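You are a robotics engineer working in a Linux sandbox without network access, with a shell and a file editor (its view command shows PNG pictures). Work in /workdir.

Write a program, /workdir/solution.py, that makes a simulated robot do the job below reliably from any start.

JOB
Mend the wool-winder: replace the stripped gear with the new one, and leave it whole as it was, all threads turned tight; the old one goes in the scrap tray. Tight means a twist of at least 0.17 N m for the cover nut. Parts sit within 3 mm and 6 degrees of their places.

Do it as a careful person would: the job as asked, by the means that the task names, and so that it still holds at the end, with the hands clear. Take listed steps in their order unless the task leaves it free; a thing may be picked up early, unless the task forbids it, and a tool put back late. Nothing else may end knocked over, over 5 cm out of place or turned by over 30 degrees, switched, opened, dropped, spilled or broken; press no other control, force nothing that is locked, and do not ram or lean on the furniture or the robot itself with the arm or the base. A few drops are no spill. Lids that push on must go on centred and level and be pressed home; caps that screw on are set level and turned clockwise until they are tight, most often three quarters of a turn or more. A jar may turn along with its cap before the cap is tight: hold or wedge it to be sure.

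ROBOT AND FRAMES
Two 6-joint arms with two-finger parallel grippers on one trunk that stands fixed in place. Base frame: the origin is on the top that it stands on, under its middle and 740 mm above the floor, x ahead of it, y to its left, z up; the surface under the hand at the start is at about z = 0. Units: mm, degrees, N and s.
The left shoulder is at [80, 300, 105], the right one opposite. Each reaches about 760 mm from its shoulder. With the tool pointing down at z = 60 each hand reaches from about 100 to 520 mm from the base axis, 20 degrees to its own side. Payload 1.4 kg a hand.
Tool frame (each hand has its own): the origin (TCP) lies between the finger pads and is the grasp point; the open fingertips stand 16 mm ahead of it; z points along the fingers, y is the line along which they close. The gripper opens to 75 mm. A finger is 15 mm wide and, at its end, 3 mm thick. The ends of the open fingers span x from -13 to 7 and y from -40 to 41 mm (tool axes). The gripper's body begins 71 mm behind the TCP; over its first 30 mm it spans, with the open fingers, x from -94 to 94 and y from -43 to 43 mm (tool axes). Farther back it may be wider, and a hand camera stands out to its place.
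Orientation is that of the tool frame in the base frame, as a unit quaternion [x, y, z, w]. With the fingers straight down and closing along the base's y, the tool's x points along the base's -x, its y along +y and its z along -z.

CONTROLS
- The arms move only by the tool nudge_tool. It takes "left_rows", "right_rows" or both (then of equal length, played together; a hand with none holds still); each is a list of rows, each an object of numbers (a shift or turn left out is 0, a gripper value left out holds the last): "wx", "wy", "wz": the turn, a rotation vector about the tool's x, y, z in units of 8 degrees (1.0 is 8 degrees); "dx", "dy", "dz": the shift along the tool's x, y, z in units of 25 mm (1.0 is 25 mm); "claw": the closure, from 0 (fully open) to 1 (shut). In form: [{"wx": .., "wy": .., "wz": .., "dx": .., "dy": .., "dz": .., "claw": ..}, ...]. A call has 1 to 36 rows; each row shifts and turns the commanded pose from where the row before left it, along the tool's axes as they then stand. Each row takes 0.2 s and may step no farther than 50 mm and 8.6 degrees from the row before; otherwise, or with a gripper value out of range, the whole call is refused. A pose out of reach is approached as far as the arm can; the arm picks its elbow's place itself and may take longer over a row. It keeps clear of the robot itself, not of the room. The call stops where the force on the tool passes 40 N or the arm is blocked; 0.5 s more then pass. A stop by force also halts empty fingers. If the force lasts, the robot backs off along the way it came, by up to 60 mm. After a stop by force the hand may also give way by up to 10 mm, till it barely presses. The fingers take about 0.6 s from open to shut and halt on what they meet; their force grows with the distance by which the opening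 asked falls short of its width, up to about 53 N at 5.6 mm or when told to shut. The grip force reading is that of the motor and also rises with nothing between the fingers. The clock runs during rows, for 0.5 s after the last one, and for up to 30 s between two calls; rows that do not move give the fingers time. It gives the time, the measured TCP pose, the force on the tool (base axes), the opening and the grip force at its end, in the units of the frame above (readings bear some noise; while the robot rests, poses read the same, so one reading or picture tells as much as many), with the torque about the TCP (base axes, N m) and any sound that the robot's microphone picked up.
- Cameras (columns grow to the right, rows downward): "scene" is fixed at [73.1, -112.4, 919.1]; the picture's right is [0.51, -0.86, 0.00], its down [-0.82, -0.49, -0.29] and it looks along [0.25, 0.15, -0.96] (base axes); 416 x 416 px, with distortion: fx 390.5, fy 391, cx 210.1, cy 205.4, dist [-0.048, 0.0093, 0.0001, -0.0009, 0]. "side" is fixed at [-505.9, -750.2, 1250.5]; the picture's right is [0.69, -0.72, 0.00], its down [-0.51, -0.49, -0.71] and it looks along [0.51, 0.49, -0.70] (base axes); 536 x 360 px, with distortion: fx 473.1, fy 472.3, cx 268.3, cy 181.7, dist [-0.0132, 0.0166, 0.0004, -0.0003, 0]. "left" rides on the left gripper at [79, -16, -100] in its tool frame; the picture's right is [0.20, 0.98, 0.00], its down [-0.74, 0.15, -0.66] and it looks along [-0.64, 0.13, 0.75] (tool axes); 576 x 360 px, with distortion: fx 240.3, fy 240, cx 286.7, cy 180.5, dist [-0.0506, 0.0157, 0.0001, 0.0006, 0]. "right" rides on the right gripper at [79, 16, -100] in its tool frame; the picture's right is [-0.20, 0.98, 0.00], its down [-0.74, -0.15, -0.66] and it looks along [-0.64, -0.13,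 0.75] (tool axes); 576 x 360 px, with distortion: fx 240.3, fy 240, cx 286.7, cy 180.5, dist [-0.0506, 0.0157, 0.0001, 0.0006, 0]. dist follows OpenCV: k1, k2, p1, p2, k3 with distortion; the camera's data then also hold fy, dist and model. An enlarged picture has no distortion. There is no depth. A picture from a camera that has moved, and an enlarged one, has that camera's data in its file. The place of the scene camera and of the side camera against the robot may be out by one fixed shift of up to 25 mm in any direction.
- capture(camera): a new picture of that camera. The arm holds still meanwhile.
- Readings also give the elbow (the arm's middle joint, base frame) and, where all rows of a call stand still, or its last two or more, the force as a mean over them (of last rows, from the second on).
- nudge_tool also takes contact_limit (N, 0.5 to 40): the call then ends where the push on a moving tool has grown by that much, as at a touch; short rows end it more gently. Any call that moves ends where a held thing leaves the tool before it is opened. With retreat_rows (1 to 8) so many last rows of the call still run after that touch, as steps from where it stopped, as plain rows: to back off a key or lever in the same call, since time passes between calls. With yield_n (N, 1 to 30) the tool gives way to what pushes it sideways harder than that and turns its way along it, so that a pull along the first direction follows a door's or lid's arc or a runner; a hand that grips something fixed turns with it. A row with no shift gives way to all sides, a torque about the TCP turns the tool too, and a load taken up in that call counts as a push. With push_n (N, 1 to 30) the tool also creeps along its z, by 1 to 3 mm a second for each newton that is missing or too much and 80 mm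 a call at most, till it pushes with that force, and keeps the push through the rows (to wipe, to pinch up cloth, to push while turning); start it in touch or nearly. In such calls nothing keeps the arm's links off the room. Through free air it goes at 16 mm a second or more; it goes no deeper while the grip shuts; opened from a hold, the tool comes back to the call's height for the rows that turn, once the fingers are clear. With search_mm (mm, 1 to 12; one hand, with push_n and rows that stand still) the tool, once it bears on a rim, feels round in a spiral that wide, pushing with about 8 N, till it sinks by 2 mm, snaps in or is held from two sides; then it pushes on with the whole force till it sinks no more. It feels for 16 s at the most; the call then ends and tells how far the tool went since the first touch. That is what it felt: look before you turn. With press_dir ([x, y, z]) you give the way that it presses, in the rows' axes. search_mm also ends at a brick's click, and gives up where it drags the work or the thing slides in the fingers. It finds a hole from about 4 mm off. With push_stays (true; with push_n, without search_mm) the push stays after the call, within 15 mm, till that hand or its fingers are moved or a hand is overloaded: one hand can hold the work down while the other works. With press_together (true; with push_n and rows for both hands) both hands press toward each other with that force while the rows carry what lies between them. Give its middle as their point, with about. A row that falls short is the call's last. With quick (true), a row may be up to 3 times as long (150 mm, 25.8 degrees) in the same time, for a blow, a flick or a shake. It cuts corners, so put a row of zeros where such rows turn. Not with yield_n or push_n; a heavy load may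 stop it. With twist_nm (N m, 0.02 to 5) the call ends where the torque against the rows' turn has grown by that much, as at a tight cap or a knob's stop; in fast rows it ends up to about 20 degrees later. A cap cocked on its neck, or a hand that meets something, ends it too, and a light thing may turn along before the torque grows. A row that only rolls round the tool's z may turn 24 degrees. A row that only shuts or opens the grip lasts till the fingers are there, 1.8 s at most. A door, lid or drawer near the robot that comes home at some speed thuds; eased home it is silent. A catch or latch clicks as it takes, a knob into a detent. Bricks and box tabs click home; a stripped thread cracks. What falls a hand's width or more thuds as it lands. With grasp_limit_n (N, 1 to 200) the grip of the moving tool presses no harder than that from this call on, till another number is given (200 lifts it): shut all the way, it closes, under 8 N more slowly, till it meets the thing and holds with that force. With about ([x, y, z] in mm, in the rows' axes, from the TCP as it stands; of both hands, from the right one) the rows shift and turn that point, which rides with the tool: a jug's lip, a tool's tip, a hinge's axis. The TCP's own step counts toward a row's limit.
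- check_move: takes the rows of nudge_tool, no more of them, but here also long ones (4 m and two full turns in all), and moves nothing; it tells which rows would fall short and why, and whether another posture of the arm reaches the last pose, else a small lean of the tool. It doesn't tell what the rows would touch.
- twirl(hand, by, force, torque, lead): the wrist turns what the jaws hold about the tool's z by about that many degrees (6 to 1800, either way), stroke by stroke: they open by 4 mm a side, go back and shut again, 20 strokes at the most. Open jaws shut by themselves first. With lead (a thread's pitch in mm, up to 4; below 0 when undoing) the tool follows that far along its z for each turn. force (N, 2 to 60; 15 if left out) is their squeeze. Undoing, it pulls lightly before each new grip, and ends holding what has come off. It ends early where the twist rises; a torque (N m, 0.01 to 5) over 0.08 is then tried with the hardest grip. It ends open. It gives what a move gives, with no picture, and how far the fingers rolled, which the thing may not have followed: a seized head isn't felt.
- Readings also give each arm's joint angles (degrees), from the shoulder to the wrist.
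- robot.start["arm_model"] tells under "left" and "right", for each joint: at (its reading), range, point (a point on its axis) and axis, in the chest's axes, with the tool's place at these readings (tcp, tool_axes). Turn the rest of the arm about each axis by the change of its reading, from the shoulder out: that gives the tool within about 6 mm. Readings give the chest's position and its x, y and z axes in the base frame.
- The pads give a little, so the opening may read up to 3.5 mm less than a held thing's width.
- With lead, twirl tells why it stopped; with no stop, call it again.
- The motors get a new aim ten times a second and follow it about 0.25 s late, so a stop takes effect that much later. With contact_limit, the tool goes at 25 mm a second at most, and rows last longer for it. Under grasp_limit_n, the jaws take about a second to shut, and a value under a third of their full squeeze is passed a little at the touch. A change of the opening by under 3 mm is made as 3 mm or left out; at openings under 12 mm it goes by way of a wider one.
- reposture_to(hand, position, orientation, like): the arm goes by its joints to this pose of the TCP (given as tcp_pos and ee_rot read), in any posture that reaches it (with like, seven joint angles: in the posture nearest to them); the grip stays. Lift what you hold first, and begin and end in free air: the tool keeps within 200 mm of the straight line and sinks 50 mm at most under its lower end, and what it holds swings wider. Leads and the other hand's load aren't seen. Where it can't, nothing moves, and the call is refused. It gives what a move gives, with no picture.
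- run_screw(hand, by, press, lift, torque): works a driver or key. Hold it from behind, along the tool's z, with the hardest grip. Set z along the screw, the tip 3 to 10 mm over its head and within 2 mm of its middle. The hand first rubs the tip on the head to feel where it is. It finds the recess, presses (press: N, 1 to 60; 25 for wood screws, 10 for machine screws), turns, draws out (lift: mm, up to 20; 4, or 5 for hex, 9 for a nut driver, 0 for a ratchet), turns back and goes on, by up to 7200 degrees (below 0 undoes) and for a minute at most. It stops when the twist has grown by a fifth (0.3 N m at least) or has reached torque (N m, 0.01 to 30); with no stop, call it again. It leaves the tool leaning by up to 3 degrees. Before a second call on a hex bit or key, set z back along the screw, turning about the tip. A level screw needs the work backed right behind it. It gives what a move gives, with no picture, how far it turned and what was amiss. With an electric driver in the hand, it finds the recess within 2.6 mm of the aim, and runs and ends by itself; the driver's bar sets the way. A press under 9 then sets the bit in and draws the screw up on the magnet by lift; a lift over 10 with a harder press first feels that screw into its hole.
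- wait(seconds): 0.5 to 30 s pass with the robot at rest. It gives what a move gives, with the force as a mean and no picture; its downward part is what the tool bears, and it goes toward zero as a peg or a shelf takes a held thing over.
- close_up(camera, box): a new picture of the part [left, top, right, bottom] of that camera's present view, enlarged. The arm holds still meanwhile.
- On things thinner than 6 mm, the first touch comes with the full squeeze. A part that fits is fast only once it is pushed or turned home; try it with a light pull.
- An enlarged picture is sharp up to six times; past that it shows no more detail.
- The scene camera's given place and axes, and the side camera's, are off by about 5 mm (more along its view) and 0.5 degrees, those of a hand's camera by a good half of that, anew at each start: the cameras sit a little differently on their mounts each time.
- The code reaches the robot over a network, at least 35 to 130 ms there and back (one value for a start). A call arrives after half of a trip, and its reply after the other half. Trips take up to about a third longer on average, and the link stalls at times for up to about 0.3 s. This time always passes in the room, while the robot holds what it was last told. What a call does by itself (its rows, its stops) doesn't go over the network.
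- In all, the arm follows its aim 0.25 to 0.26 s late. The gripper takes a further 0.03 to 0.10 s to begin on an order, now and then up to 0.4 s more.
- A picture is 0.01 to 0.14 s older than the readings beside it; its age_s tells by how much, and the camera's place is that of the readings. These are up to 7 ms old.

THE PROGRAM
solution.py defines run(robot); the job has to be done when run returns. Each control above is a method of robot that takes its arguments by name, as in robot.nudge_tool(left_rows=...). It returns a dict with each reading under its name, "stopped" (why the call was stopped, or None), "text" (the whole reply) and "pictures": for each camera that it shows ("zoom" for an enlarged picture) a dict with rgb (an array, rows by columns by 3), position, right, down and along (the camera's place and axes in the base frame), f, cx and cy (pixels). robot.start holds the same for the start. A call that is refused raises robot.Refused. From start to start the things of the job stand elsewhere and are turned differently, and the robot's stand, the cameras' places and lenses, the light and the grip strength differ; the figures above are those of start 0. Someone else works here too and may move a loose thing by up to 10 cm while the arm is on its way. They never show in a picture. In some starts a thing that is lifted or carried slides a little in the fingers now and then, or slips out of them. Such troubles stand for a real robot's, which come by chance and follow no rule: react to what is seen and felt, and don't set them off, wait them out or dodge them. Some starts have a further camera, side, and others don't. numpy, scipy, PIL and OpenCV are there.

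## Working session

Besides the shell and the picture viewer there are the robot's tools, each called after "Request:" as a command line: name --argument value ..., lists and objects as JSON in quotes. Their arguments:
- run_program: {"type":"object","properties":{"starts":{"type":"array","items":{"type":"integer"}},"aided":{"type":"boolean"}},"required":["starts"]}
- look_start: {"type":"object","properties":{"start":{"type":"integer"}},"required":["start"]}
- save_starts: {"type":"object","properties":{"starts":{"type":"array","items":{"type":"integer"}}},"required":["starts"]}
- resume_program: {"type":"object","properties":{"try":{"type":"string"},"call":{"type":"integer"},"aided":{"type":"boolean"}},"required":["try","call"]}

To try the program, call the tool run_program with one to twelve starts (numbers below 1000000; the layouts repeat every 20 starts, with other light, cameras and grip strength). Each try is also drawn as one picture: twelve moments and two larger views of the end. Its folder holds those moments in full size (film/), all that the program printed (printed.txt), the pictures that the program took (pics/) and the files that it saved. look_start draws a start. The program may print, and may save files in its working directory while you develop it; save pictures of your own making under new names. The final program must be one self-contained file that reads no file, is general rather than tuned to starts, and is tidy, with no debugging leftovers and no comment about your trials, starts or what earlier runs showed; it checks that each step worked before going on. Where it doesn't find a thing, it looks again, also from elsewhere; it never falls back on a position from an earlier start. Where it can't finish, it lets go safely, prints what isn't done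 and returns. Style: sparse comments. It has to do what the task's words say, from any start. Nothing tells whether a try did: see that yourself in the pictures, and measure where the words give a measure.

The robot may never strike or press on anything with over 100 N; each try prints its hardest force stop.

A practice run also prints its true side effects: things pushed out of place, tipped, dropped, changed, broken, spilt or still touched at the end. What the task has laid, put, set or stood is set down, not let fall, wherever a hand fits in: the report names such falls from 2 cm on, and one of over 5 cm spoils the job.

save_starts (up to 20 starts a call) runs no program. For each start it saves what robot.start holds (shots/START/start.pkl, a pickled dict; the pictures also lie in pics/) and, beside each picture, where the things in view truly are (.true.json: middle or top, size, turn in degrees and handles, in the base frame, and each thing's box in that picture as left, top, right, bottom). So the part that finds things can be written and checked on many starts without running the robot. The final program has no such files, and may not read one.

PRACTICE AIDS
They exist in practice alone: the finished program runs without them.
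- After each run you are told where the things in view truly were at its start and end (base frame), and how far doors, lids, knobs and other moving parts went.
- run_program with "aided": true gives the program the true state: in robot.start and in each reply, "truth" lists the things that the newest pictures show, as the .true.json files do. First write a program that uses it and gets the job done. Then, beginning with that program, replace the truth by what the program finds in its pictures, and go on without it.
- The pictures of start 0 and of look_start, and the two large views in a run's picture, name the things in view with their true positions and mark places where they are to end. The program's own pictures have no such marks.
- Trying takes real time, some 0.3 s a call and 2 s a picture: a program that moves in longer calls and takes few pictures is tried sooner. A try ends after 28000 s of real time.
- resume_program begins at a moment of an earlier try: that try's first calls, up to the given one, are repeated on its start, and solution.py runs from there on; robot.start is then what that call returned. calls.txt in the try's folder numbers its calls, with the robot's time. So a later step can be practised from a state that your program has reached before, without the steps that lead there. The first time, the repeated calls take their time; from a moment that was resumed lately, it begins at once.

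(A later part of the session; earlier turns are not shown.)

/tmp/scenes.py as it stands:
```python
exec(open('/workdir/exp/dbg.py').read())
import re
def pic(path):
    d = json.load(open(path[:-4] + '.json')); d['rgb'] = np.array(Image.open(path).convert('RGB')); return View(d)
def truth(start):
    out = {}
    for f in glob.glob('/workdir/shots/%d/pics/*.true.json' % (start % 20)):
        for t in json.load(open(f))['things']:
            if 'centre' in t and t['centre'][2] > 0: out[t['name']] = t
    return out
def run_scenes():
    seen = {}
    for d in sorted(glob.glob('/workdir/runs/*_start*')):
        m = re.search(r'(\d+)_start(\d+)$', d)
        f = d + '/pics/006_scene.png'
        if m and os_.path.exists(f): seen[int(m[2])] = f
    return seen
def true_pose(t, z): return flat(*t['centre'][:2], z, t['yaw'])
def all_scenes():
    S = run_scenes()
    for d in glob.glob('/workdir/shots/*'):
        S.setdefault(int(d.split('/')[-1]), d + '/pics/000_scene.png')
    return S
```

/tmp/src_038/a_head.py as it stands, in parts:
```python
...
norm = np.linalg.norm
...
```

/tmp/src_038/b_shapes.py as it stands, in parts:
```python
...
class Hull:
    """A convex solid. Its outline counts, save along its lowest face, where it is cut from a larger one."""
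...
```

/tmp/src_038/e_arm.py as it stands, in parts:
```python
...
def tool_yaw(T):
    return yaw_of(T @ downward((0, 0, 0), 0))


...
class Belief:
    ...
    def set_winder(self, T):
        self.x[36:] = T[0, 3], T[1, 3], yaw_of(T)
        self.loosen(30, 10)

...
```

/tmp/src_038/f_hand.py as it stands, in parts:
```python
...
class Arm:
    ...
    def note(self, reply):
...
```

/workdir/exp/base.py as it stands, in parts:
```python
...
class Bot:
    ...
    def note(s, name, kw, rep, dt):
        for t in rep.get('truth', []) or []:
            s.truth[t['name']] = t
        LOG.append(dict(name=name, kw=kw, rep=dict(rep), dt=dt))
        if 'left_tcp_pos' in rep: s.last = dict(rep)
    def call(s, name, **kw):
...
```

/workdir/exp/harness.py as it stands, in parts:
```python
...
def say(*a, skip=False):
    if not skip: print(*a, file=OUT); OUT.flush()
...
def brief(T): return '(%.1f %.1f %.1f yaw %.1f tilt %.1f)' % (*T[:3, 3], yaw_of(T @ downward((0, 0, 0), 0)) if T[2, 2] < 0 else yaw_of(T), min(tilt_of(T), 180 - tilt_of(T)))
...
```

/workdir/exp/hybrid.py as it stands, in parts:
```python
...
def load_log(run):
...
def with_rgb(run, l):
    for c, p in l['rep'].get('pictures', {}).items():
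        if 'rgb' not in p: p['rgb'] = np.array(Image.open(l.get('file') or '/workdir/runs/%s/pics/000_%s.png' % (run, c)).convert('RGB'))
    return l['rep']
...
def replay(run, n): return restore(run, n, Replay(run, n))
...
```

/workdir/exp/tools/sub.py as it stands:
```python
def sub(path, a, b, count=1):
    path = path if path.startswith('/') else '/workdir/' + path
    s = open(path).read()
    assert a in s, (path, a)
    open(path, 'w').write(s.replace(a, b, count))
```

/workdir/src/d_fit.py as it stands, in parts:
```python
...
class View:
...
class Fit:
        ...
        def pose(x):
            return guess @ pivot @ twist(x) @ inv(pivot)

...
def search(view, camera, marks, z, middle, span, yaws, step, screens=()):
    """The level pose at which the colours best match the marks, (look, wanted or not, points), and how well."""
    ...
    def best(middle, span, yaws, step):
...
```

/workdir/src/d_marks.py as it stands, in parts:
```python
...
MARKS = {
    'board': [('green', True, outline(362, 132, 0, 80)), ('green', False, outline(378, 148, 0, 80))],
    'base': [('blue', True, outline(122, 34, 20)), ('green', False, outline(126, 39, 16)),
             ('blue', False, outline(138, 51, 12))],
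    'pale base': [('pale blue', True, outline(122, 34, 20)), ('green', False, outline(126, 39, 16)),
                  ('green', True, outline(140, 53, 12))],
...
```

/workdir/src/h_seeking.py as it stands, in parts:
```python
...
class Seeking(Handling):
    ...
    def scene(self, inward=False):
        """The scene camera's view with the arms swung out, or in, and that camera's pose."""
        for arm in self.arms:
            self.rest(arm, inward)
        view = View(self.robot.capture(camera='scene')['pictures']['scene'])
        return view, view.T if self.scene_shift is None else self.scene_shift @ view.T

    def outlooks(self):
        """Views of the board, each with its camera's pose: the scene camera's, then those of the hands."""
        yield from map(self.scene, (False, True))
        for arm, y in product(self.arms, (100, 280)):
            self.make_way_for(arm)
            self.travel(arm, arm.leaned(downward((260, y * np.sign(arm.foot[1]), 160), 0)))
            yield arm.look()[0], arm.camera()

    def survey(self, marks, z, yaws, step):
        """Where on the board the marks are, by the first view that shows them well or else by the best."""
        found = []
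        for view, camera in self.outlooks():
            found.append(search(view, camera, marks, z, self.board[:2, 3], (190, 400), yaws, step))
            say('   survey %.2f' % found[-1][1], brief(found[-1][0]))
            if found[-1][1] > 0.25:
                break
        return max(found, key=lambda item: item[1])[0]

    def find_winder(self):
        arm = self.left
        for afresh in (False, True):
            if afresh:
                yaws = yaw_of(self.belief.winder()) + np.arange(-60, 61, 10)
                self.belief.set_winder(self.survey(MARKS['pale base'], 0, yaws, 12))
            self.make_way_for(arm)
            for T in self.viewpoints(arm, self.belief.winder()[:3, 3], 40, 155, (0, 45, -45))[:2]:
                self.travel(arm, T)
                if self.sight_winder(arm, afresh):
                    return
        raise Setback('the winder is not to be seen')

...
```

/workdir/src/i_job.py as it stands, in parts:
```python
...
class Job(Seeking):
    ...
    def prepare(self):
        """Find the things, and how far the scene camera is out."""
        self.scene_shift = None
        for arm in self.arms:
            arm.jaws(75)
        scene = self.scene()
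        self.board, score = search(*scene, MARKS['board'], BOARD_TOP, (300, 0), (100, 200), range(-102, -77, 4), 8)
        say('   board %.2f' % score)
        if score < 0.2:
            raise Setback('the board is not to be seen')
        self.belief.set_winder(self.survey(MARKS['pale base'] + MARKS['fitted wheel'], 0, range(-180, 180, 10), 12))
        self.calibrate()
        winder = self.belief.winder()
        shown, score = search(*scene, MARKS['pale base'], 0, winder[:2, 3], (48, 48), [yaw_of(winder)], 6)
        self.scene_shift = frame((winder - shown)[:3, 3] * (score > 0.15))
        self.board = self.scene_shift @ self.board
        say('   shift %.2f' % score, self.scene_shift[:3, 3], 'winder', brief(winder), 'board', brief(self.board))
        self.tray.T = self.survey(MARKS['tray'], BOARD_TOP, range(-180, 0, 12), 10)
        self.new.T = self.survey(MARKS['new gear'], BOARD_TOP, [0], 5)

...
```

Request:
run_program --starts '[216,1044,1046,1099,1027,1014,1007,1002,1050,1063,1029,1074]'

```text
start 216: the program ran to its end; ended at 1489 s after 1006 calls; force stops 0; side effects: none; picture: runs/045_start216/film.png
truly, at the start (base frame, mm): winder base middle [320.0, 130.0, 52.0], turned -67.0 degrees; gear cover middle [314.0, 144.0, 48.0], turned -67.0 degrees; drive gear middle [299.0, 178.0, 38.0], turned -67.0 degrees; new gear middle [211.0, -48.0, 15.0], turned -113.0 degrees; cover nut middle [278.0, 227.0, 53.0], turned -67.0 degrees; cover nut middle [350.0, 60.0, 53.0], turned -67.0 degrees; hand wheel middle [299.0, 178.0, 65.0], turned -67.0 degrees; winding cone middle [329.0, 109.0, 84.0], turned -55.0 degrees; stripped gear middle [317.0, 136.0, 29.0], turned -59.0 degrees; scrap top [247.0, -243.0, 10.0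], turned 85.0 degrees; scrap tray middle [247.0, -243.0, 17.0], turned 85.0 degrees; winder leaflet middle [580.0, 80.0, 133.0], turned -90.0 degrees; project board middle [298.0, 46.0, 3.0], turned -85.0 degrees
truly, at the end (base frame, mm): winder base middle [320.0, 131.0, 52.0], turned -67.0 degrees; gear cover middle [314.0, 145.0, 48.0], turned -66.0 degrees; drive gear middle [300.0, 179.0, 38.0], turned -66.0 degrees; new gear middle [318.0, 138.0, 29.0], turned -119.0 degrees; cover nut middle [278.0, 228.0, 53.0], turned 128.0 degrees; cover nut middle [351.0, 62.0, 53.0], turned -51.0 degrees; hand wheel middle [300.0, 179.0, 65.0], turned -64.0 degrees; winding cone middle [329.0, 110.0, 84.0], turned -55.0 degrees; stripped gear middle [248.0, -242.0, 19.0], turned -134.0 degrees; scrap top [247.0, -243.0, 10.0], turned 85.0 degrees; scrap tray middle [247.0, -243.0, 17.0], turned 85.0 degrees

start 1044: the program ran to its end; ended at 1516 s after 1077 calls; force stops 0; side effects: none; picture: runs/045_start1044/film.png
truly, at the start (base frame, mm): winder base middle [304.0, 77.0, 52.0], turned -68.0 degrees; gear cover middle [299.0, 90.0, 48.0], turned -68.0 degrees; drive gear middle [285.0, 125.0, 38.0], turned -68.0 degrees; new gear middle [259.0, -200.0, 15.0], turned 26.0 degrees; cover nut middle [265.0, 175.0, 53.0], turned -68.0 degrees; cover nut middle [333.0, 6.0, 53.0], turned -68.0 degrees; hand wheel middle [285.0, 125.0, 65.0], turned -68.0 degrees; winding cone middle [313.0, 55.0, 84.0], turned -57.0 degrees; stripped gear middle [302.0, 83.0, 29.0], turned -61.0 degrees; scrap top [162.0, -187.0, 10.0], turned 79.0 degrees; scrap tray middle [161.0, -187.0, 17.0], turned 79.0 degrees; project board middle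 [297.0, 61.0, 3.0], turned -88.0 degrees; winder leaflet middle [579.0, 48.0, 133.0], turned -91.0 degrees
truly, at the end (base frame, mm): winder base middle [303.0, 76.0, 52.0], turned -69.0 degrees; gear cover middle [297.0, 91.0, 48.0], turned -69.0 degrees; drive gear middle [284.0, 125.0, 38.0], turned -69.0 degrees; new gear middle [301.0, 83.0, 29.0], turned 59.0 degrees; cover nut middle [265.0, 175.0, 53.0], turned 136.0 degrees; cover nut middle [331.0, 6.0, 53.0], turned -37.0 degrees; hand wheel middle [284.0, 125.0, 65.0], turned -65.0 degrees; winding cone middle [311.0, 55.0, 84.0], turned -57.0 degrees; stripped gear middle [162.0, -186.0, 19.0], turned -77.0 degrees; scrap top [162.0, -187.0, 10.0], turned 79.0 degrees; scrap tray middle [161.0, -187.0, 17.0], turned 79.0 degrees
Setback: the cover has slipped out

start 1046: the program ran to its end; ended at 1440 s after 1055 calls; force stops 0; side effects: none; picture: runs/045_start1046/film.png
truly, at the start (base frame, mm): winder base middle [309.0, 81.0, 52.0], turned -54.0 degrees; gear cover middle [301.0, 93.0, 48.0], turned -54.0 degrees; drive gear middle [279.0, 123.0, 38.0], turned -54.0 degrees; new gear middle [242.0, -216.0, 15.0], turned 160.0 degrees; spindle gear middle [323.0, 63.0, 38.0], turned -43.0 degrees; cover nut middle [247.0, 167.0, 53.0], turned -54.0 degrees; cover nut middle [354.0, 20.0, 53.0], turned -54.0 degrees; hand wheel middle [279.0, 123.0, 65.0], turned -54.0 degrees; winding cone middle [323.0, 63.0, 84.0], turned -43.0 degrees; stripped gear middle [305.0, 87.0, 29.0], turned -47.0 degrees; scrap top [377.0, -281.0, 10.0], turned -90.0 degrees; scrap tray middle [377.0, -281.0, 17.0], turned -90.0 degrees; winder leaflet middle [579.0, 66.0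, 133.0], turned -90.0 degrees; project board middle [319.0, 14.0, 3.0], turned -90.0 degrees
truly, at the end (base frame, mm): winder base middle [309.0, 82.0, 52.0], turned -55.0 degrees; gear cover middle [300.0, 95.0, 48.0], turned -55.0 degrees; drive gear middle [279.0, 125.0, 38.0], turned -56.0 degrees; new gear middle [305.0, 88.0, 29.0], turned -167.0 degrees; spindle gear middle [322.0, 63.0, 38.0], turned -43.0 degrees; cover nut middle [248.0, 169.0, 53.0], turned -157.0 degrees; cover nut middle [353.0, 20.0, 53.0], turned -46.0 degrees; hand wheel middle [279.0, 125.0, 65.0], turned -52.0 degrees; winding cone middle [322.0, 63.0, 84.0], turned -43.0 degrees; stripped gear middle [378.0, -283.0, 19.0], turned -106.0 degrees; scrap top [377.0, -281.0, 10.0], turned -90.0 degrees; scrap tray middle [377.0, -281.0, 17.0], turned -90.0 degrees

start 1099: the program ran to its end; ended at 1465 s after 1044 calls; force stops 0; side effects: none; picture: runs/045_start1099/film.png
truly, at the start (base frame, mm): winder base middle [332.0, 29.0, 52.0], turned -93.0 degrees; gear cover middle [333.0, 44.0, 48.0], turned -93.0 degrees; drive gear middle [335.0, 80.0, 38.0], turned -93.0 degrees; new gear middle [320.0, -195.0, 15.0], turned -105.0 degrees; cover nut middle [338.0, 134.0, 53.0], turned -93.0 degrees; cover nut middle [327.0, -47.0, 53.0], turned -93.0 degrees; hand wheel middle [335.0, 80.0, 65.0], turned -93.0 degrees; winding cone middle [330.0, 6.0, 84.0], turned -82.0 degrees; stripped gear middle [332.0, 36.0, 29.0], turned -86.0 degrees; scrap top [173.0, 7.0, 10.0], turned 86.0 degrees; winder leaflet middle [583.0, 106.0, 133.0], turned -89.0 degrees; project board middle [316.0, 55.0, 3.0], turned -89.0 degrees; scrap tray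 middle [172.0, 7.0, 17.0], turned 86.0 degrees
truly, at the end (base frame, mm): winder base middle [332.0, 28.0, 52.0], turned -94.0 degrees; gear cover middle [333.0, 43.0, 48.0], turned -94.0 degrees; drive gear middle [336.0, 80.0, 38.0], turned -94.0 degrees; new gear middle [333.0, 36.0, 29.0], turned -101.0 degrees; cover nut middle [339.0, 134.0, 53.0], turned 109.0 degrees; cover nut middle [328.0, -47.0, 53.0], turned -87.0 degrees; hand wheel middle [336.0, 80.0, 65.0], turned -90.0 degrees; winding cone middle [331.0, 5.0, 84.0], turned -82.0 degrees; stripped gear middle [172.0, 7.0, 18.0], turned -45.0 degrees; scrap top [173.0, 7.0, 10.0], turned 86.0 degrees

start 1027: the program ran to its end; ended at 1467 s after 1043 calls; force stops 0; side effects: none; picture: runs/045_start1027/film.png
truly, at the start (base frame, mm): winder base middle [228.0, 22.0, 52.0], turned -87.0 degrees; gear cover middle [228.0, 37.0, 48.0], turned -87.0 degrees; drive gear middle [226.0, 74.0, 38.0], turned -87.0 degrees; new gear middle [176.0, -272.0, 15.0], turned -119.0 degrees; cover nut middle [224.0, 128.0, 53.0], turned -87.0 degrees; cover nut middle [232.0, -54.0, 53.0], turned -87.0 degrees; hand wheel middle [226.0, 74.0, 65.0], turned -87.0 degrees; winding cone middle [229.0, -1.0, 84.0], turned -76.0 degrees; stripped gear middle [228.0, 29.0, 29.0], turned -80.0 degrees; scrap top [204.0, -367.0, 10.0], turned 92.0 degrees; winder leaflet middle [579.0, -178.0, 133.0], turned -89.0 degrees; scrap tray middle [204.0, -367.0, 17.0], turned 92.0 degrees; project board middle [300.0, -122.0, 3.0], turned -86.0 degrees
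truly, at the end (base frame, mm): winder base middle [227.0, 21.0, 52.0], turned -88.0 degrees; gear cover middle [227.0, 36.0, 48.0], turned -88.0 degrees; drive gear middle [226.0, 73.0, 38.0], turned -88.0 degrees; new gear middle [227.0, 28.0, 29.0], turned -81.0 degrees; cover nut middle [224.0, 127.0, 53.0], turned 102.0 degrees; cover nut middle [230.0, -55.0, 53.0], turned -57.0 degrees; hand wheel middle [226.0, 73.0, 65.0], turned -90.0 degrees; winding cone middle [228.0, -2.0, 84.0], turned -76.0 degrees; stripped gear middle [201.0, -370.0, 19.0], turned -122.0 degrees; scrap top [204.0, -367.0, 10.0], turned 92.0 degrees; scrap tray middle [204.0, -367.0, 17.0], turned 92.0 degrees; project board middle [300.0, -122.0, 3.0], turned -86.0 degrees

start 1014: the program ran to its end; ended at 1599 s after 1124 calls; force stops 0; side effects: none; picture: runs/045_start1014/film.png
truly, at the start (base frame, mm): winder base middle [290.0, 43.0, 52.0], turned -130.0 degrees; gear cover middle [300.0, 54.0, 48.0], turned -130.0 degrees; drive gear middle [323.0, 83.0, 38.0], turned -130.0 degrees; new gear middle [193.0, -165.0, 15.0], turned -178.0 degrees; cover nut middle [357.0, 124.0, 53.0], turned -130.0 degrees; cover nut middle [242.0, -16.0, 53.0], turned -130.0 degrees; hand wheel middle [323.0, 83.0, 65.0], turned -130.0 degrees; winding cone middle [275.0, 25.0, 84.0], turned -118.0 degrees; stripped gear middle [294.0, 48.0, 29.0], turned -122.0 degrees; scrap top [223.0, -379.0, 10.0], turned -73.0 degrees; scrap tray middle [223.0, -379.0, 17.0], turned -73.0 degrees; project board middle [298.0, -92.0, 3.0], turned -90.0 degrees; winder leaflet middle [566.0, -44.0, 133.0], turned -90.0 degrees
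truly, at the end (base frame, mm): winder base middle [289.0, 44.0, 52.0], turned -131.0 degrees; gear cover middle [299.0, 56.0, 48.0], turned -131.0 degrees; drive gear middle [323.0, 83.0, 38.0], turned -131.0 degrees; new gear middle [294.0, 49.0, 29.0], turned 56.0 degrees; cover nut middle [359.0, 123.0, 53.0], turned 43.0 degrees; cover nut middle [239.0, -13.0, 53.0], turned -113.0 degrees; hand wheel middle [323.0, 83.0, 65.0], turned -130.0 degrees; winding cone middle [274.0, 27.0, 84.0], turned -121.0 degrees; stripped gear middle [224.0, -379.0, 19.0], turned 14.0 degrees; scrap top [223.0, -379.0, 10.0], turned -73.0 degrees; scrap tray middle [223.0, -379.0, 17.0], turned -73.0 degrees; project board middle [297.0, -91.0, 3.0], turned -90.0 degrees
Setback: the scrap tray is not where it was
Setback: the new gear is not to be seen

start 1007: the program ran to its end; ended at 1643 s after 1169 calls; force stops 0; side effects: none; picture: runs/045_start1007/film.png
truly, at the start (base frame, mm): winder base middle [228.0, 22.0, 52.0], turned -87.0 degrees; gear cover middle [228.0, 37.0, 48.0], turned -87.0 degrees; drive gear middle [226.0, 74.0, 38.0], turned -87.0 degrees; new gear middle [176.0, -272.0, 15.0], turned -119.0 degrees; spindle gear middle [229.0, -1.0, 38.0], turned -76.0 degrees; cover nut middle [224.0, 128.0, 53.0], turned -87.0 degrees; cover nut middle [232.0, -54.0, 53.0], turned -87.0 degrees; hand wheel middle [226.0, 74.0, 65.0], turned -87.0 degrees; winding cone middle [229.0, -1.0, 84.0], turned -76.0 degrees; stripped gear middle [228.0, 29.0, 29.0], turned -80.0 degrees; scrap top [204.0, -367.0, 10.0], turned 92.0 degrees; winder leaflet middle [579.0, -178.0, 133.0], turned -89.0 degrees; scrap tray middle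 [204.0, -367.0, 17.0], turned 92.0 degrees; project board middle [300.0, -122.0, 3.0], turned -86.0 degrees
truly, at the end (base frame, mm): winder base middle [228.0, 22.0, 52.0], turned -87.0 degrees; gear cover middle [228.0, 37.0, 48.0], turned -88.0 degrees; drive gear middle [226.0, 75.0, 38.0], turned -87.0 degrees; new gear middle [228.0, 29.0, 29.0], turned 10.0 degrees; spindle gear middle [230.0, 0.0, 38.0], turned -72.0 degrees; cover nut middle [224.0, 128.0, 53.0], turned 117.0 degrees; cover nut middle [232.0, -53.0, 53.0], turned -42.0 degrees; hand wheel middle [226.0, 75.0, 65.0], turned -85.0 degrees; winding cone middle [230.0, 0.0, 84.0], turned -76.0 degrees; stripped gear middle [202.0, -368.0, 19.0], turned -136.0 degrees; scrap top [204.0, -367.0, 10.0], turned 92.0 degrees; scrap tray middle [204.0, -367.0, 17.0], turned 92.0 degrees; project board middle [300.0, -122.0, 3.0], turned -86.0 degrees
Setback: the new gear is not to be seen

start 1002: the program ran to its end; ended at 1432 s after 1009 calls; force stops 0; side effects: none; picture: runs/045_start1002/film.png
truly, at the start (base frame, mm): winder base middle [298.0, 108.0, 52.0], turned -100.0 degrees; gear cover middle [301.0, 122.0, 48.0], turned -100.0 degrees; drive gear middle [307.0, 159.0, 38.0], turned -100.0 degrees; new gear middle [248.0, -284.0, 15.0], turned 46.0 degrees; cover nut middle [317.0, 212.0, 53.0], turned -100.0 degrees; cover nut middle [285.0, 33.0, 53.0], turned -100.0 degrees; hand wheel middle [307.0, 159.0, 65.0], turned -100.0 degrees; winding cone middle [294.0, 85.0, 84.0], turned -89.0 degrees; stripped gear middle [299.0, 115.0, 29.0], turned -93.0 degrees; scrap top [196.0, -122.0, 10.0], turned 112.0 degrees; winder leaflet middle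 [583.0, -78.0, 133.0], turned -89.0 degrees; scrap tray middle [196.0, -122.0, 17.0], turned 112.0 degrees; project board middle [317.0, -46.0, 3.0], turned -91.0 degrees
truly, at the end (base frame, mm): winder base middle [298.0, 108.0, 52.0], turned -101.0 degrees; gear cover middle [301.0, 123.0, 48.0], turned -101.0 degrees; drive gear middle [307.0, 159.0, 38.0], turned -101.0 degrees; new gear middle [299.0, 115.0, 29.0], turned -153.0 degrees; cover nut middle [318.0, 212.0, 53.0], turned 89.0 degrees; cover nut middle [284.0, 33.0, 53.0], turned -50.0 degrees; hand wheel middle [307.0, 159.0, 65.0], turned -98.0 degrees; winding cone middle [293.0, 85.0, 84.0], turned -90.0 degrees; stripped gear middle [197.0, -123.0, 19.0], turned -165.0 degrees; scrap top [196.0, -122.0, 10.0], turned 112.0 degrees; scrap tray middle [196.0, -122.0, 17.0], turned 112.0 degrees

start 1050: the program ran to its end; ended at 1549 s after 1033 calls; force stops 0; side effects: none; picture: runs/045_start1050/film.png
truly, at the start (base frame, mm): winder base middle [305.0, 126.0, 52.0], turned -58.0 degrees; gear cover middle [297.0, 138.0, 48.0], turned -58.0 degrees; drive gear middle [277.0, 170.0, 38.0], turned -58.0 degrees; new gear middle [233.0, -146.0, 15.0], turned -19.0 degrees; cover nut middle [249.0, 216.0, 53.0], turned -58.0 degrees; cover nut middle [344.0, 61.0, 53.0], turned -58.0 degrees; hand wheel middle [277.0, 170.0, 65.0], turned -58.0 degrees; winding cone middle [317.0, 106.0, 84.0], turned -47.0 degrees; stripped gear middle [301.0, 132.0, 29.0], turned -51.0 degrees; scrap top [354.0, -224.0, 10.0], turned -92.0 degrees; scrap tray middle [354.0, -224.0, 17.0], turned -92.0 degrees; project board middle [303.0, 72.0, 3.0], turned -92.0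 degrees; winder leaflet middle [580.0, -51.0, 133.0], turned -90.0 degrees
truly, at the end (base frame, mm): winder base middle [304.0, 127.0, 52.0], turned -59.0 degrees; gear cover middle [297.0, 140.0, 48.0], turned -59.0 degrees; drive gear middle [278.0, 172.0, 38.0], turned -59.0 degrees; new gear middle [300.0, 133.0, 29.0], turned -22.0 degrees; cover nut middle [249.0, 218.0, 53.0], turned 143.0 degrees; cover nut middle [344.0, 62.0, 53.0], turned -18.0 degrees; hand wheel middle [278.0, 172.0, 65.0], turned -56.0 degrees; winding cone middle [316.0, 108.0, 84.0], turned -47.0 degrees; stripped gear middle [356.0, -225.0, 19.0], turned -89.0 degrees; scrap top [354.0, -224.0, 10.0], turned -92.0 degrees; scrap tray middle [354.0, -224.0, 17.0], turned -92.0 degrees

start 1063: the program ran to its end; ended at 1678 s after 1122 calls; force stops 0; side effects: none; picture: runs/045_start1063/film.png
truly, at the start (base frame, mm): winder base middle [302.0, 102.0, 52.0], turned -87.0 degrees; gear cover middle [302.0, 117.0, 48.0], turned -87.0 degrees; drive gear middle [300.0, 153.0, 38.0], turned -87.0 degrees; new gear middle [227.0, -291.0, 15.0], turned -127.0 degrees; cover nut middle [297.0, 207.0, 53.0], turned -87.0 degrees; cover nut middle [306.0, 26.0, 53.0], turned -87.0 degrees; hand wheel middle [300.0, 153.0, 65.0], turned -87.0 degrees; winding cone middle [303.0, 79.0, 84.0], turned -76.0 degrees; stripped gear middle [302.0, 109.0, 29.0], turned -80.0 degrees; scrap top [237.0, -188.0, 10.0], turned 21.0 degrees; scrap tray middle [237.0, -188.0, 17.0], turned 21.0 degrees; winder leaflet middle [586.0, 65.0, 133.0], turned -90.0 degrees; project board middle [303.0, -25.0, 3.0], turned -92.0 degrees; project board middle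 [520.0, 30.0, -207.0], turned -90.0 degrees
truly, at the end (base frame, mm): winder base middle [302.0, 102.0, 52.0], turned -88.0 degrees; gear cover middle [302.0, 117.0, 48.0], turned -88.0 degrees; drive gear middle [300.0, 155.0, 38.0], turned -88.0 degrees; new gear middle [302.0, 109.0, 29.0], turned 175.0 degrees; cover nut middle [298.0, 208.0, 53.0], turned 114.0 degrees; cover nut middle [305.0, 26.0, 53.0], turned -80.0 degrees; hand wheel middle [300.0, 155.0, 65.0], turned -85.0 degrees; winding cone middle [303.0, 80.0, 84.0], turned -76.0 degrees; stripped gear middle [239.0, -185.0, 19.0], turned 104.0 degrees; scrap top [237.0, -188.0, 10.0], turned 21.0 degrees; scrap tray middle [237.0, -188.0, 17.0], turned 21.0 degrees
Setback: the scrap tray is not where it was
Setback: the new gear is not to be seen

start 1029: the program ran to its end; ended at 1649 s after 1083 calls; force stops 0; side effects: none; picture: runs/045_start1029/film.png
truly, at the start (base frame, mm): winder base middle [281.0, 212.0, 52.0], turned -89.0 degrees; gear cover middle [281.0, 227.0, 48.0], turned -89.0 degrees; drive gear middle [280.0, 264.0, 38.0], turned -89.0 degrees; new gear middle [264.0, -209.0, 15.0], turned -101.0 degrees; cover nut middle [279.0, 318.0, 53.0], turned -89.0 degrees; cover nut middle [282.0, 136.0, 53.0], turned -89.0 degrees; hand wheel middle [280.0, 264.0, 65.0], turned -89.0 degrees; winding cone middle [281.0, 189.0, 84.0], turned -78.0 degrees; scrap top [166.0, -118.0, 10.0], turned -113.0 degrees; winder leaflet middle [580.0, 130.0, 133.0], turned -90.0 degrees; project board middle [313.0, 38.0, 3.0], turned -92.0 degrees; scrap tray middle [166.0, -118.0, 17.0], turned -113.0 degrees
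truly, at the end (base frame, mm): winder base middle [282.0, 214.0, 52.0], turned -89.0 degrees; gear cover middle [281.0, 228.0, 48.0], turned -89.0 degrees; drive gear middle [281.0, 265.0, 38.0], turned -89.0 degrees; new gear middle [281.0, 221.0, 29.0], turned 158.0 degrees; cover nut middle [280.0, 320.0, 53.0], turned 107.0 degrees; cover nut middle [283.0, 138.0, 53.0], turned -34.0 degrees; hand wheel middle [281.0, 265.0, 65.0], turned -86.0 degrees; winding cone middle [282.0, 190.0, 84.0], turned -78.0 degrees; stripped gear middle [165.0, -117.0, 18.0], turned 105.0 degrees; scrap top [166.0, -118.0, 10.0], turned -113.0 degrees; scrap tray middle [166.0, -118.0, 17.0], turned -113.0 degrees
Setback: the new gear is not to be seen

start 1074: the program ran to its end; ended at 1516 s after 969 calls; force stops 0; side effects: none; picture: runs/045_start1074/film.png
truly, at the start (base frame, mm): winder base middle [290.0, 43.0, 52.0], turned -130.0 degrees; gear cover middle [300.0, 54.0, 48.0], turned -130.0 degrees; drive gear middle [323.0, 83.0, 38.0], turned -130.0 degrees; new gear middle [193.0, -165.0, 15.0], turned -178.0 degrees; cover nut middle [357.0, 124.0, 53.0], turned -130.0 degrees; cover nut middle [242.0, -16.0, 53.0], turned -130.0 degrees; hand wheel middle [323.0, 83.0, 65.0], turned -130.0 degrees; winding cone middle [275.0, 25.0, 84.0], turned -118.0 degrees; stripped gear middle [294.0, 48.0, 29.0], turned -122.0 degrees; scrap tray middle [223.0, -379.0, 17.0], turned -73.0 degrees; project board middle [298.0, -92.0, 3.0], turned -90.0 degrees; winder leaflet middle [566.0, -44.0, 133.0], turned -90.0 degrees
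truly, at the end (base frame, mm): winder base middle [292.0, 43.0, 52.0], turned -130.0 degrees; gear cover middle [301.0, 53.0, 48.0], turned -131.0 degrees; drive gear middle [325.0, 82.0, 38.0], turned -131.0 degrees; new gear middle [296.0, 48.0, 29.0], turned 42.0 degrees; cover nut middle [360.0, 123.0, 53.0], turned 43.0 degrees; cover nut middle [242.0, -15.0, 53.0], turned -114.0 degrees; hand wheel middle [325.0, 82.0, 65.0], turned -130.0 degrees; winding cone middle [276.0, 25.0, 84.0], turned -119.0 degrees; stripped gear middle [224.0, -378.0, 19.0], turned 104.0 degrees; scrap top [223.0, -379.0, 10.0], turned -73.0 degrees; scrap tray middle [223.0, -379.0, 17.0], turned -73.0 degrees; project board middle [297.0, -92.0, 3.0], turned -90.0 degrees
Setback: the stripped gear has slipped out
```

```bash
cd /workdir; cp -r src /tmp/src_045; for s in 1014 1007 1063 1029; do echo == $s; grep -E "survey|shift|SETBACK" runs/045_start$s/dev.txt | cut -c1-75; done; for s in 216 1044 1046 1099 1027 1002 1050 1074; do echo -n "$s: "; grep -E "survey|shift" runs/045_start$s/dev.txt | awk '{printf "%s %s  ", $1, $2}'; echo; done
python3 - <<'EOF'
import glob, re, numpy as np
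for d in sorted(glob.glob('/workdir/runs/045_start*')):
    t = open(d + '/dev.txt').read(); out = []
    w = [float(x) for x in re.findall(r'winder (?:left|right) ([\d.]+)', t)]; out.append('winder %.2f/%.2f' % (min(w), np.median(w)))
    for n in ('cone', 'hand wheel', 'cover nut', 'cover', 'stripped gear', 'new gear'):
        w = [float(x) for x in re.findall(r'sight \d+ %s ([\d.]+)' % n, t)]; out.append('%s %.2f/%.2f' % (n[-5:], min(w), np.median(w)))
    print(d[-4:], *out)
EOF
```

```text
== 1014
   survey 0.41 (296.9 52.9 0.0 yaw -122.5 tilt 0.0)
   shift 0.85 [7. 2. 0.] winder (293.9 46.8 0.0 yaw -128.8 tilt 0.0) board 
   survey 0.36 (358.8 94.9 6.0 yaw -85.0 tilt 0.0)
   survey 0.43 (360.7 -13.4 6.0 yaw 0.0 tilt 0.0)
   survey 0.23 (113.6 215.2 6.0 yaw -168.0 tilt 0.0)
   survey 0.23 (134.8 296.4 6.0 yaw -167.7 tilt 0.0)
   survey 0.58 (233.7 -366.4 6.0 yaw -73.6 tilt 0.0)
SETBACK the scrap tray is not where it was 
SETBACK the new gear is not to be seen 
== 1007
   survey 0.33 (227.0 17.2 0.0 yaw -90.0 tilt 0.0)
   shift 0.95 [-14.8  -4.    0. ] winder (230.9 21.7 0.0 yaw -86.5 tilt 0.0
   survey 0.23 (114.4 235.3 6.0 yaw -168.2 tilt 0.0)
   survey 0.23 (144.6 265.2 6.0 yaw -168.0 tilt 0.0)
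   survey 0.57 (213.6 -352.3 6.0 yaw -87.0 tilt 0.0)
   survey 0.32 (361.1 22.7 6.0 yaw 0.0 tilt 0.0)
SETBACK the new gear is not to be seen 
== 1063
   survey 0.54 (296.0 105.3 0.0 yaw -86.7 tilt 0.0)
   shift 0.84 [-11.   2.   0.] winder (308.4 103.9 0.0 yaw -86.9 tilt 0.0) 
   survey 0.41 (337.0 181.3 6.0 yaw -1.5 tilt 0.0)
   survey 0.40 (418.7 73.0 6.0 yaw 0.0 tilt 0.0)
   survey 0.29 (265.3 -172.8 6.0 yaw 176.3 tilt 0.0)
SETBACK the scrap tray is not where it was 
SETBACK the new gear is not to be seen 
== 1029
   survey 0.55 (276.7 217.7 0.0 yaw -90.0 tilt 0.0)
   shift 0.94 [-3.18  1.27  0.  ] winder (284.4 211.4 0.0 yaw -89.0 tilt 0.
   survey 0.23 (131.5 180.2 6.0 yaw -167.4 tilt 0.0)
   survey 0.23 (128.4 345.2 6.0 yaw -166.9 tilt 0.0)
   survey 0.42 (172.5 -121.7 6.0 yaw -115.2 tilt 0.0)
   survey 0.30 (370.5 268.6 6.0 yaw 0.0 tilt 0.0)
SETBACK the new gear is not to be seen 
216: survey 0.87  shift 0.97  survey 1.00  survey 1.00  
1044: survey 0.88  shift 0.98  survey 0.98  survey 0.56  
1046: survey 0.30  shift 0.93  survey 0.52  survey 0.98  
1099: survey 0.79  shift 0.90  survey 0.62  survey 0.96  
1027: survey 0.89  shift 0.93  survey 0.79  survey 0.40  
1002: survey 0.82  shift 0.90  survey 1.00  survey 1.00  
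1050: survey 0.79  shift 0.88  survey 0.97  survey 1.00  
1074: survey 0.78  shift 0.79  survey 0.94  survey 0.98  
1002 winder 0.59/0.73 cone 0.69/0.70 wheel 0.62/0.72 r nut 0.74/0.84 cover 0.69/0.72  gear 0.42/0.60  gear 0.67/0.72
1007 winder 0.63/0.75 cone 0.71/0.77 wheel 0.62/0.79 r nut 0.62/0.83 cover 0.75/0.79  gear 0.55/0.59  gear 0.00/0.76
1014 winder 0.37/0.74 cone 0.80/0.82 wheel 0.62/0.69 r nut 0.74/0.86 cover 0.73/0.78  gear 0.62/0.69  gear 0.05/0.72
1027 winder 0.65/0.75 cone 0.70/0.77 wheel 0.63/0.69 r nut 0.76/0.83 cover 0.70/0.75  gear 0.46/0.55  gear 0.76/0.80
1029 winder 0.60/0.73 cone 0.53/0.57 wheel 0.59/0.69 r nut 0.72/0.82 cover 0.74/0.81  gear 0.49/0.64  gear 0.13/0.76
1044 winder 0.46/0.69 cone 0.67/0.71 wheel 0.62/0.76 r nut 0.69/0.80 cover 0.76/0.80  gear 0.47/0.60  gear 0.57/0.70
1046 winder 0.63/0.74 cone 0.64/0.70 wheel 0.71/0.73 r nut 0.77/0.84 cover 0.76/0.79  gear 0.51/0.61  gear 0.69/0.78
1050 winder 0.55/0.70 cone 0.70/0.80 wheel 0.63/0.72 r nut 0.68/0.84 cover 0.78/0.79  gear 0.58/0.63  gear 0.71/0.76
1063 winder 0.61/0.76 cone 0.69/0.74 wheel 0.63/0.78 r nut 0.79/0.84 cover 0.79/0.80  gear 0.41/0.64  gear 0.13/0.71
1074 winder 0.56/0.72 cone 0.76/0.78 wheel 0.66/0.71 r nut 0.81/0.86 cover 0.72/0.80  gear 0.34/0.57  gear 0.49/0.74
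1099 winder 0.58/0.76 cone 0.67/0.71 wheel 0.67/0.76 r nut 0.75/0.81 cover 0.74/0.80  gear 0.58/0.61  gear 0.74/0.80
t216 winder 0.65/0.77 cone 0.68/0.74 wheel 0.70/0.75 r nut 0.78/0.83 cover 0.81/0.82  gear 0.60/0.65  gear 0.75/0.80
```

```bash
cd /workdir; grep -n "^class Hull" -A14 src/b_shapes.py; grep -n "def finger_solids" -A10 src/*.py | cut -c1-170; cat > /tmp/ed3.py <<'EOF'
import sys; sys.path.insert(0,'/tmp')
from sub import sub
s = open('/workdir/src/h_seeking.py').read()
a, b = s.index("    def survey("), s.index("    def find_winder(")
s = s[:a] + '''    def survey(self, parts, marks, z, yaws, step):
        """Where on the board the parts' marks are, by the first view that shows them well or else by the best."""
        found = []
        for (view, camera), enough in zip(self.outlooks(), [0.25] * 2 + [0.5] * 4):
            screens = [(Hull(solid.points), T) for solid, T in self.screens(camera, parts)]
            found.append(search(view, camera, marks, z, self.board[:2, 3], (190, 400), yaws, step, screens))
            say('   survey %.2f' % found[-1][1], brief(found[-1][0]))
            if found[-1][1] > enough:
                break
        return max(found, key=lambda item: item[1])[0]

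''' + s[b:]
s = s.replace("self.survey(MARKS['pale base'], 0, yaws, 12)", "self.survey(self.parts, MARKS['pale base'], 0, yaws, 12)")
open('/workdir/src/h_seeking.py', 'w').write(s)
sub('src/i_job.py', """        self.belief.set_winder(self.survey(MARKS['pale base'] + MARKS['fitted wheel'], 0, range(-180, 180, 10), 12))
""", """        marks = MARKS['pale base'] + MARKS['fitted wheel']
        self.belief.set_winder(self.survey(self.parts, marks, 0, range(-180, 180, 10), 12))
""")
sub('src/i_job.py', "self.survey(MARKS['tray']", "self.survey([self.tray], MARKS['tray']", 2)
sub('src/i_job.py', "self.survey(MARKS['new gear']", "self.survey([self.new], MARKS['new gear']")
EOF
python3 /tmp/ed3.py; cat > /tmp/sv6.py <<'EOF'
exec(open('/tmp/scenes.py').read())
for s in (1014, 1007, 1063, 1029, 1046, 1044, 1027):
    run = '045_start%d' % s; n = int(sorted(glob.glob('/workdir/runs/%s/ck_*.pkl' % run))[0][-8:-4])
    job, L, t = replay(run, n), load_log(run), truth(s); views = {}
    job.tray.T, job.new.T = true_pose(t['scrap tray'], 6), np.eye(4)
    for l in L[1:n + 1]:
        if 'left_tcp_pos' in l['rep']:
            for a in job.arms: a.note(l['rep'])
        if l['name'] == 'capture':
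            c = l['kw']['camera']; v = View(with_rgb(run, l)['pictures'][c])
            if c == 'scene': views.setdefault('scene', (v, job.scene_shift @ v.T, [(a.read, a.q) for a in job.arms])); continue
            a = getattr(job, c); p = a.pose()[:3, 3]
            if abs(p[0] - 260) < 12 and abs(tool_yaw(a.pose())) < 3 and p[2] > 150: views[c[0] + str(int(round(p[1] / 20) * 20))] = v, a.camera(), [(a.read, a.q) for a in job.arms]
    for parts, m, z, yaws, step, name in ((job.parts, MARKS['pale base'] + MARKS['fitted wheel'], 0, range(-180, 180, 10), 12, 'winder base'), ([job.tray], MARKS['tray'], 6, range(-180, 0, 12), 10, 'scrap tray'), ([job.new], MARKS['new gear'], 6, [0], 5, 'new gear')):
        out = []
        for k, (v, cam, st) in views.items():
            for a, (r, q) in zip(job.arms, st): a.read, a.q = r, q
            screens = [(Hull(solid.points), T) for solid, T in job.screens(cam, parts)]
            T, sc = search(v, cam, m, z, job.board[:2, 3], (190, 400), yaws, step, screens)
            out.append('%s %.2f/%d' % (k, sc, norm(T[:2, 3] - t[name]['centre'][:2])))
        print(s, name, *out, sep='  ')
EOF
python3 /tmp/sv6.py
```

```text
32:class Hull:
33-    """A convex solid. Its outline counts, save along its lowest face, where it is cut from a larger one."""
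34-
35-    def __init__(self, points, look=None):
36-        self.points, self.look = np.array(points, float), look
37-        self.chunks, self.pieces = [self.points], [planes_of(self.points)]
38-
39-    def edges(self, eye, step):
40-        hull, rows = ConvexHull(self.points), [np.zeros((0, 11))]
41-        facing = hull.equations[:, :3] @ eye + hull.equations[:, 3] > 0
42-        for face in np.flatnonzero(facing):
43-            for k, other in enumerate(hull.neighbors[face]):
44-                i, j = np.sort(np.delete(hull.simplices[face], k))
45-                a, b = self.points[i], self.points[j]
46-                cut = max(a[2], b[2]) == self.points[:, 2].min()
src/c_model.py:41:def finger_solids(width):
src/c_model.py-42-    return finger_slices(width, [(16, -9, 6, 3), (-25, -32, 9, 12), (-55, -60, 11, 28), (-75, -90, 12, 28)]) + [
src/c_model.py-43-        Block((-90, -70, -80), (14, 70, -70), None)]
src/c_model.py-44-
src/c_model.py-45-
src/c_model.py-46-@lru_cache(None)
src/c_model.py-47-def hand_solids(width):
src/c_model.py-48-    cuts = [(16, -6, 7, 3), (-20, -34, 9, 11), (-40, -55, 10, 20), (-53, -92, 11, 28), (-72, -92, 12, 28)]
src/c_model.py-49-    return finger_slices(width, cuts) + [Block((-95, -48, -95), (12, 48, -71), None),
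src/c_model.py-50-                                         Block((-100, -38, -215), (-8, 38, -95), None),
src/c_model.py-51-                                         Block((-8, -34, -135), (100, 34, -82), None)]Traceback (most recent call last):
  File "/tmp/sv6.py", line 4, in <module>
    job, L, t = replay(run, n), load_log(run), truth(s); views = {}
                ~~~~~~^^^^^^^^
  File "<string>", line 68, in replay
  File "harness", line 41, in restore
AttributeError: Can't get attribute 'Blind' on <module 'sol_dev'>
```

```bash
cd /workdir && cat /tmp/sv6.py && ls src exp && cat build.sh && diff -r /tmp/src_045 src
```

```text
exec(open('/tmp/scenes.py').read())
for s in (1014, 1007, 1063, 1029, 1046, 1044, 1027):
    run = '045_start%d' % s; n = int(sorted(glob.glob('/workdir/runs/%s/ck_*.pkl' % run))[0][-8:-4])
    job, L, t = replay(run, n), load_log(run), truth(s); views = {}
    job.tray.T, job.new.T = true_pose(t['scrap tray'], 6), np.eye(4)
    for l in L[1:n + 1]:
        if 'left_tcp_pos' in l['rep']:
            for a in job.arms: a.note(l['rep'])
        if l['name'] == 'capture':
            c = l['kw']['camera']; v = View(with_rgb(run, l)['pictures'][c])
            if c == 'scene': views.setdefault('scene', (v, job.scene_shift @ v.T, [(a.read, a.q) for a in job.arms])); continue
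            a = getattr(job, c); p = a.pose()[:3, 3]
            if abs(p[0] - 260) < 12 and abs(tool_yaw(a.pose())) < 3 and p[2] > 150: views[c[0] + str(int(round(p[1] / 20) * 20))] = v, a.camera(), [(a.read, a.q) for a in job.arms]
    for parts, m, z, yaws, step, name in ((job.parts, MARKS['pale base'] + MARKS['fitted wheel'], 0, range(-180, 180, 10), 12, 'winder base'), ([job.tray], MARKS['tray'], 6, range(-180, 0, 12), 10, 'scrap tray'), ([job.new], MARKS['new gear'], 6, [0], 5, 'new gear')):
        out = []
        for k, (v, cam, st) in views.items():
            for a, (r, q) in zip(job.arms, st): a.read, a.q = r, q
            screens = [(Hull(solid.points), T) for solid, T in job.screens(cam, parts)]
            T, sc = search(v, cam, m, z, job.board[:2, 3], (190, 400), yaws, step, screens)
            out.append('%s %.2f/%d' % (k, sc, norm(T[:2, 3] - t[name]['centre'][:2])))
        print(s, name, *out, sep='  ')
exp:
base.py
bundle.py
dbg.py
drops.py
e1.py
e10.py
e11.py
e12.py
e13.py
e14.py
e2.py
e20.py
e3.py
e4.py
e5.py
e6.py
e7.py
e8.py
e9.py
full.py
harness.py
hybrid.py
mock.py
quiet.py
tools
vis0.py

src:
a_head.py
b_shapes.py
c_model.py
d_fit.py
d_marks.py
d_outline.py
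e_arm.py
f_hand.py
g_bench.py
h_handling.py
h_seeking.py
i_job.py
#!/bin/bash
# build.sh            -> final solution.py ;  build.sh exp/x.py -> dev build
cd /workdir
if [ -z "$1" ]; then cat src/[a-z]_*.py | grep -Ev '^\s*(say|record|checkpoint|tell|keep_fit|keep_sheets)\(' | python3 -c "import sys; print(sys.stdin.read().rstrip())" > solution.py
else cat src/[a-z]_*.py exp/harness.py "$@" > solution.py; fi
python3 -m py_compile solution.py && rm -rf __pycache__
diff -r /tmp/src_045/h_seeking.py src/h_seeking.py
25,26c25,26
<     def survey(self, marks, z, yaws, step):
<         """Where on the board the marks are, by the first view that shows them well or else by the best."""
---
>     def survey(self, parts, marks, z, yaws, step):
>         """Where on the board the parts' marks are, by the first view that shows them well or else by the best."""
28,29c28,30
<         for view, camera in self.outlooks():
<             found.append(search(view, camera, marks, z, self.board[:2, 3], (190, 400), yaws, step))
---
>         for (view, camera), enough in zip(self.outlooks(), [0.25] * 2 + [0.5] * 4):
>             screens = [(Hull(solid.points), T) for solid, T in self.screens(camera, parts)]
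>             found.append(search(view, camera, marks, z, self.board[:2, 3], (190, 400), yaws, step, screens))
31c32
<             if found[-1][1] > 0.25:
---
>             if found[-1][1] > enough:
40c41
<                 self.belief.set_winder(self.survey(MARKS['pale base'], 0, yaws, 12))
---
>                 self.belief.set_winder(self.survey(self.parts, MARKS['pale base'], 0, yaws, 12))
diff -r /tmp/src_045/i_job.py src/i_job.py
40c40,41
<         self.belief.set_winder(self.survey(MARKS['pale base'] + MARKS['fitted wheel'], 0, range(-180, 180, 10), 12))
---
>         marks = MARKS['pale base'] + MARKS['fitted wheel']
>         self.belief.set_winder(self.survey(self.parts, marks, 0, range(-180, 180, 10), 12))
47,48c48,49
<         self.tray.T = self.survey(MARKS['tray'], BOARD_TOP, range(-180, 0, 12), 10)
<         self.new.T = self.survey(MARKS['new gear'], BOARD_TOP, [0], 5)
---
>         self.tray.T = self.survey([self.tray], MARKS['tray'], BOARD_TOP, range(-180, 0, 12), 10)
>         self.new.T = self.survey([self.new], MARKS['new gear'], BOARD_TOP, [0], 5)
164c165
<         self.tray.T = self.survey(MARKS['tray'], BOARD_TOP, range(-180, 0, 12), 10)
---
>         self.tray.T = self.survey([self.tray], MARKS['tray'], BOARD_TOP, range(-180, 0, 12), 10)
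```

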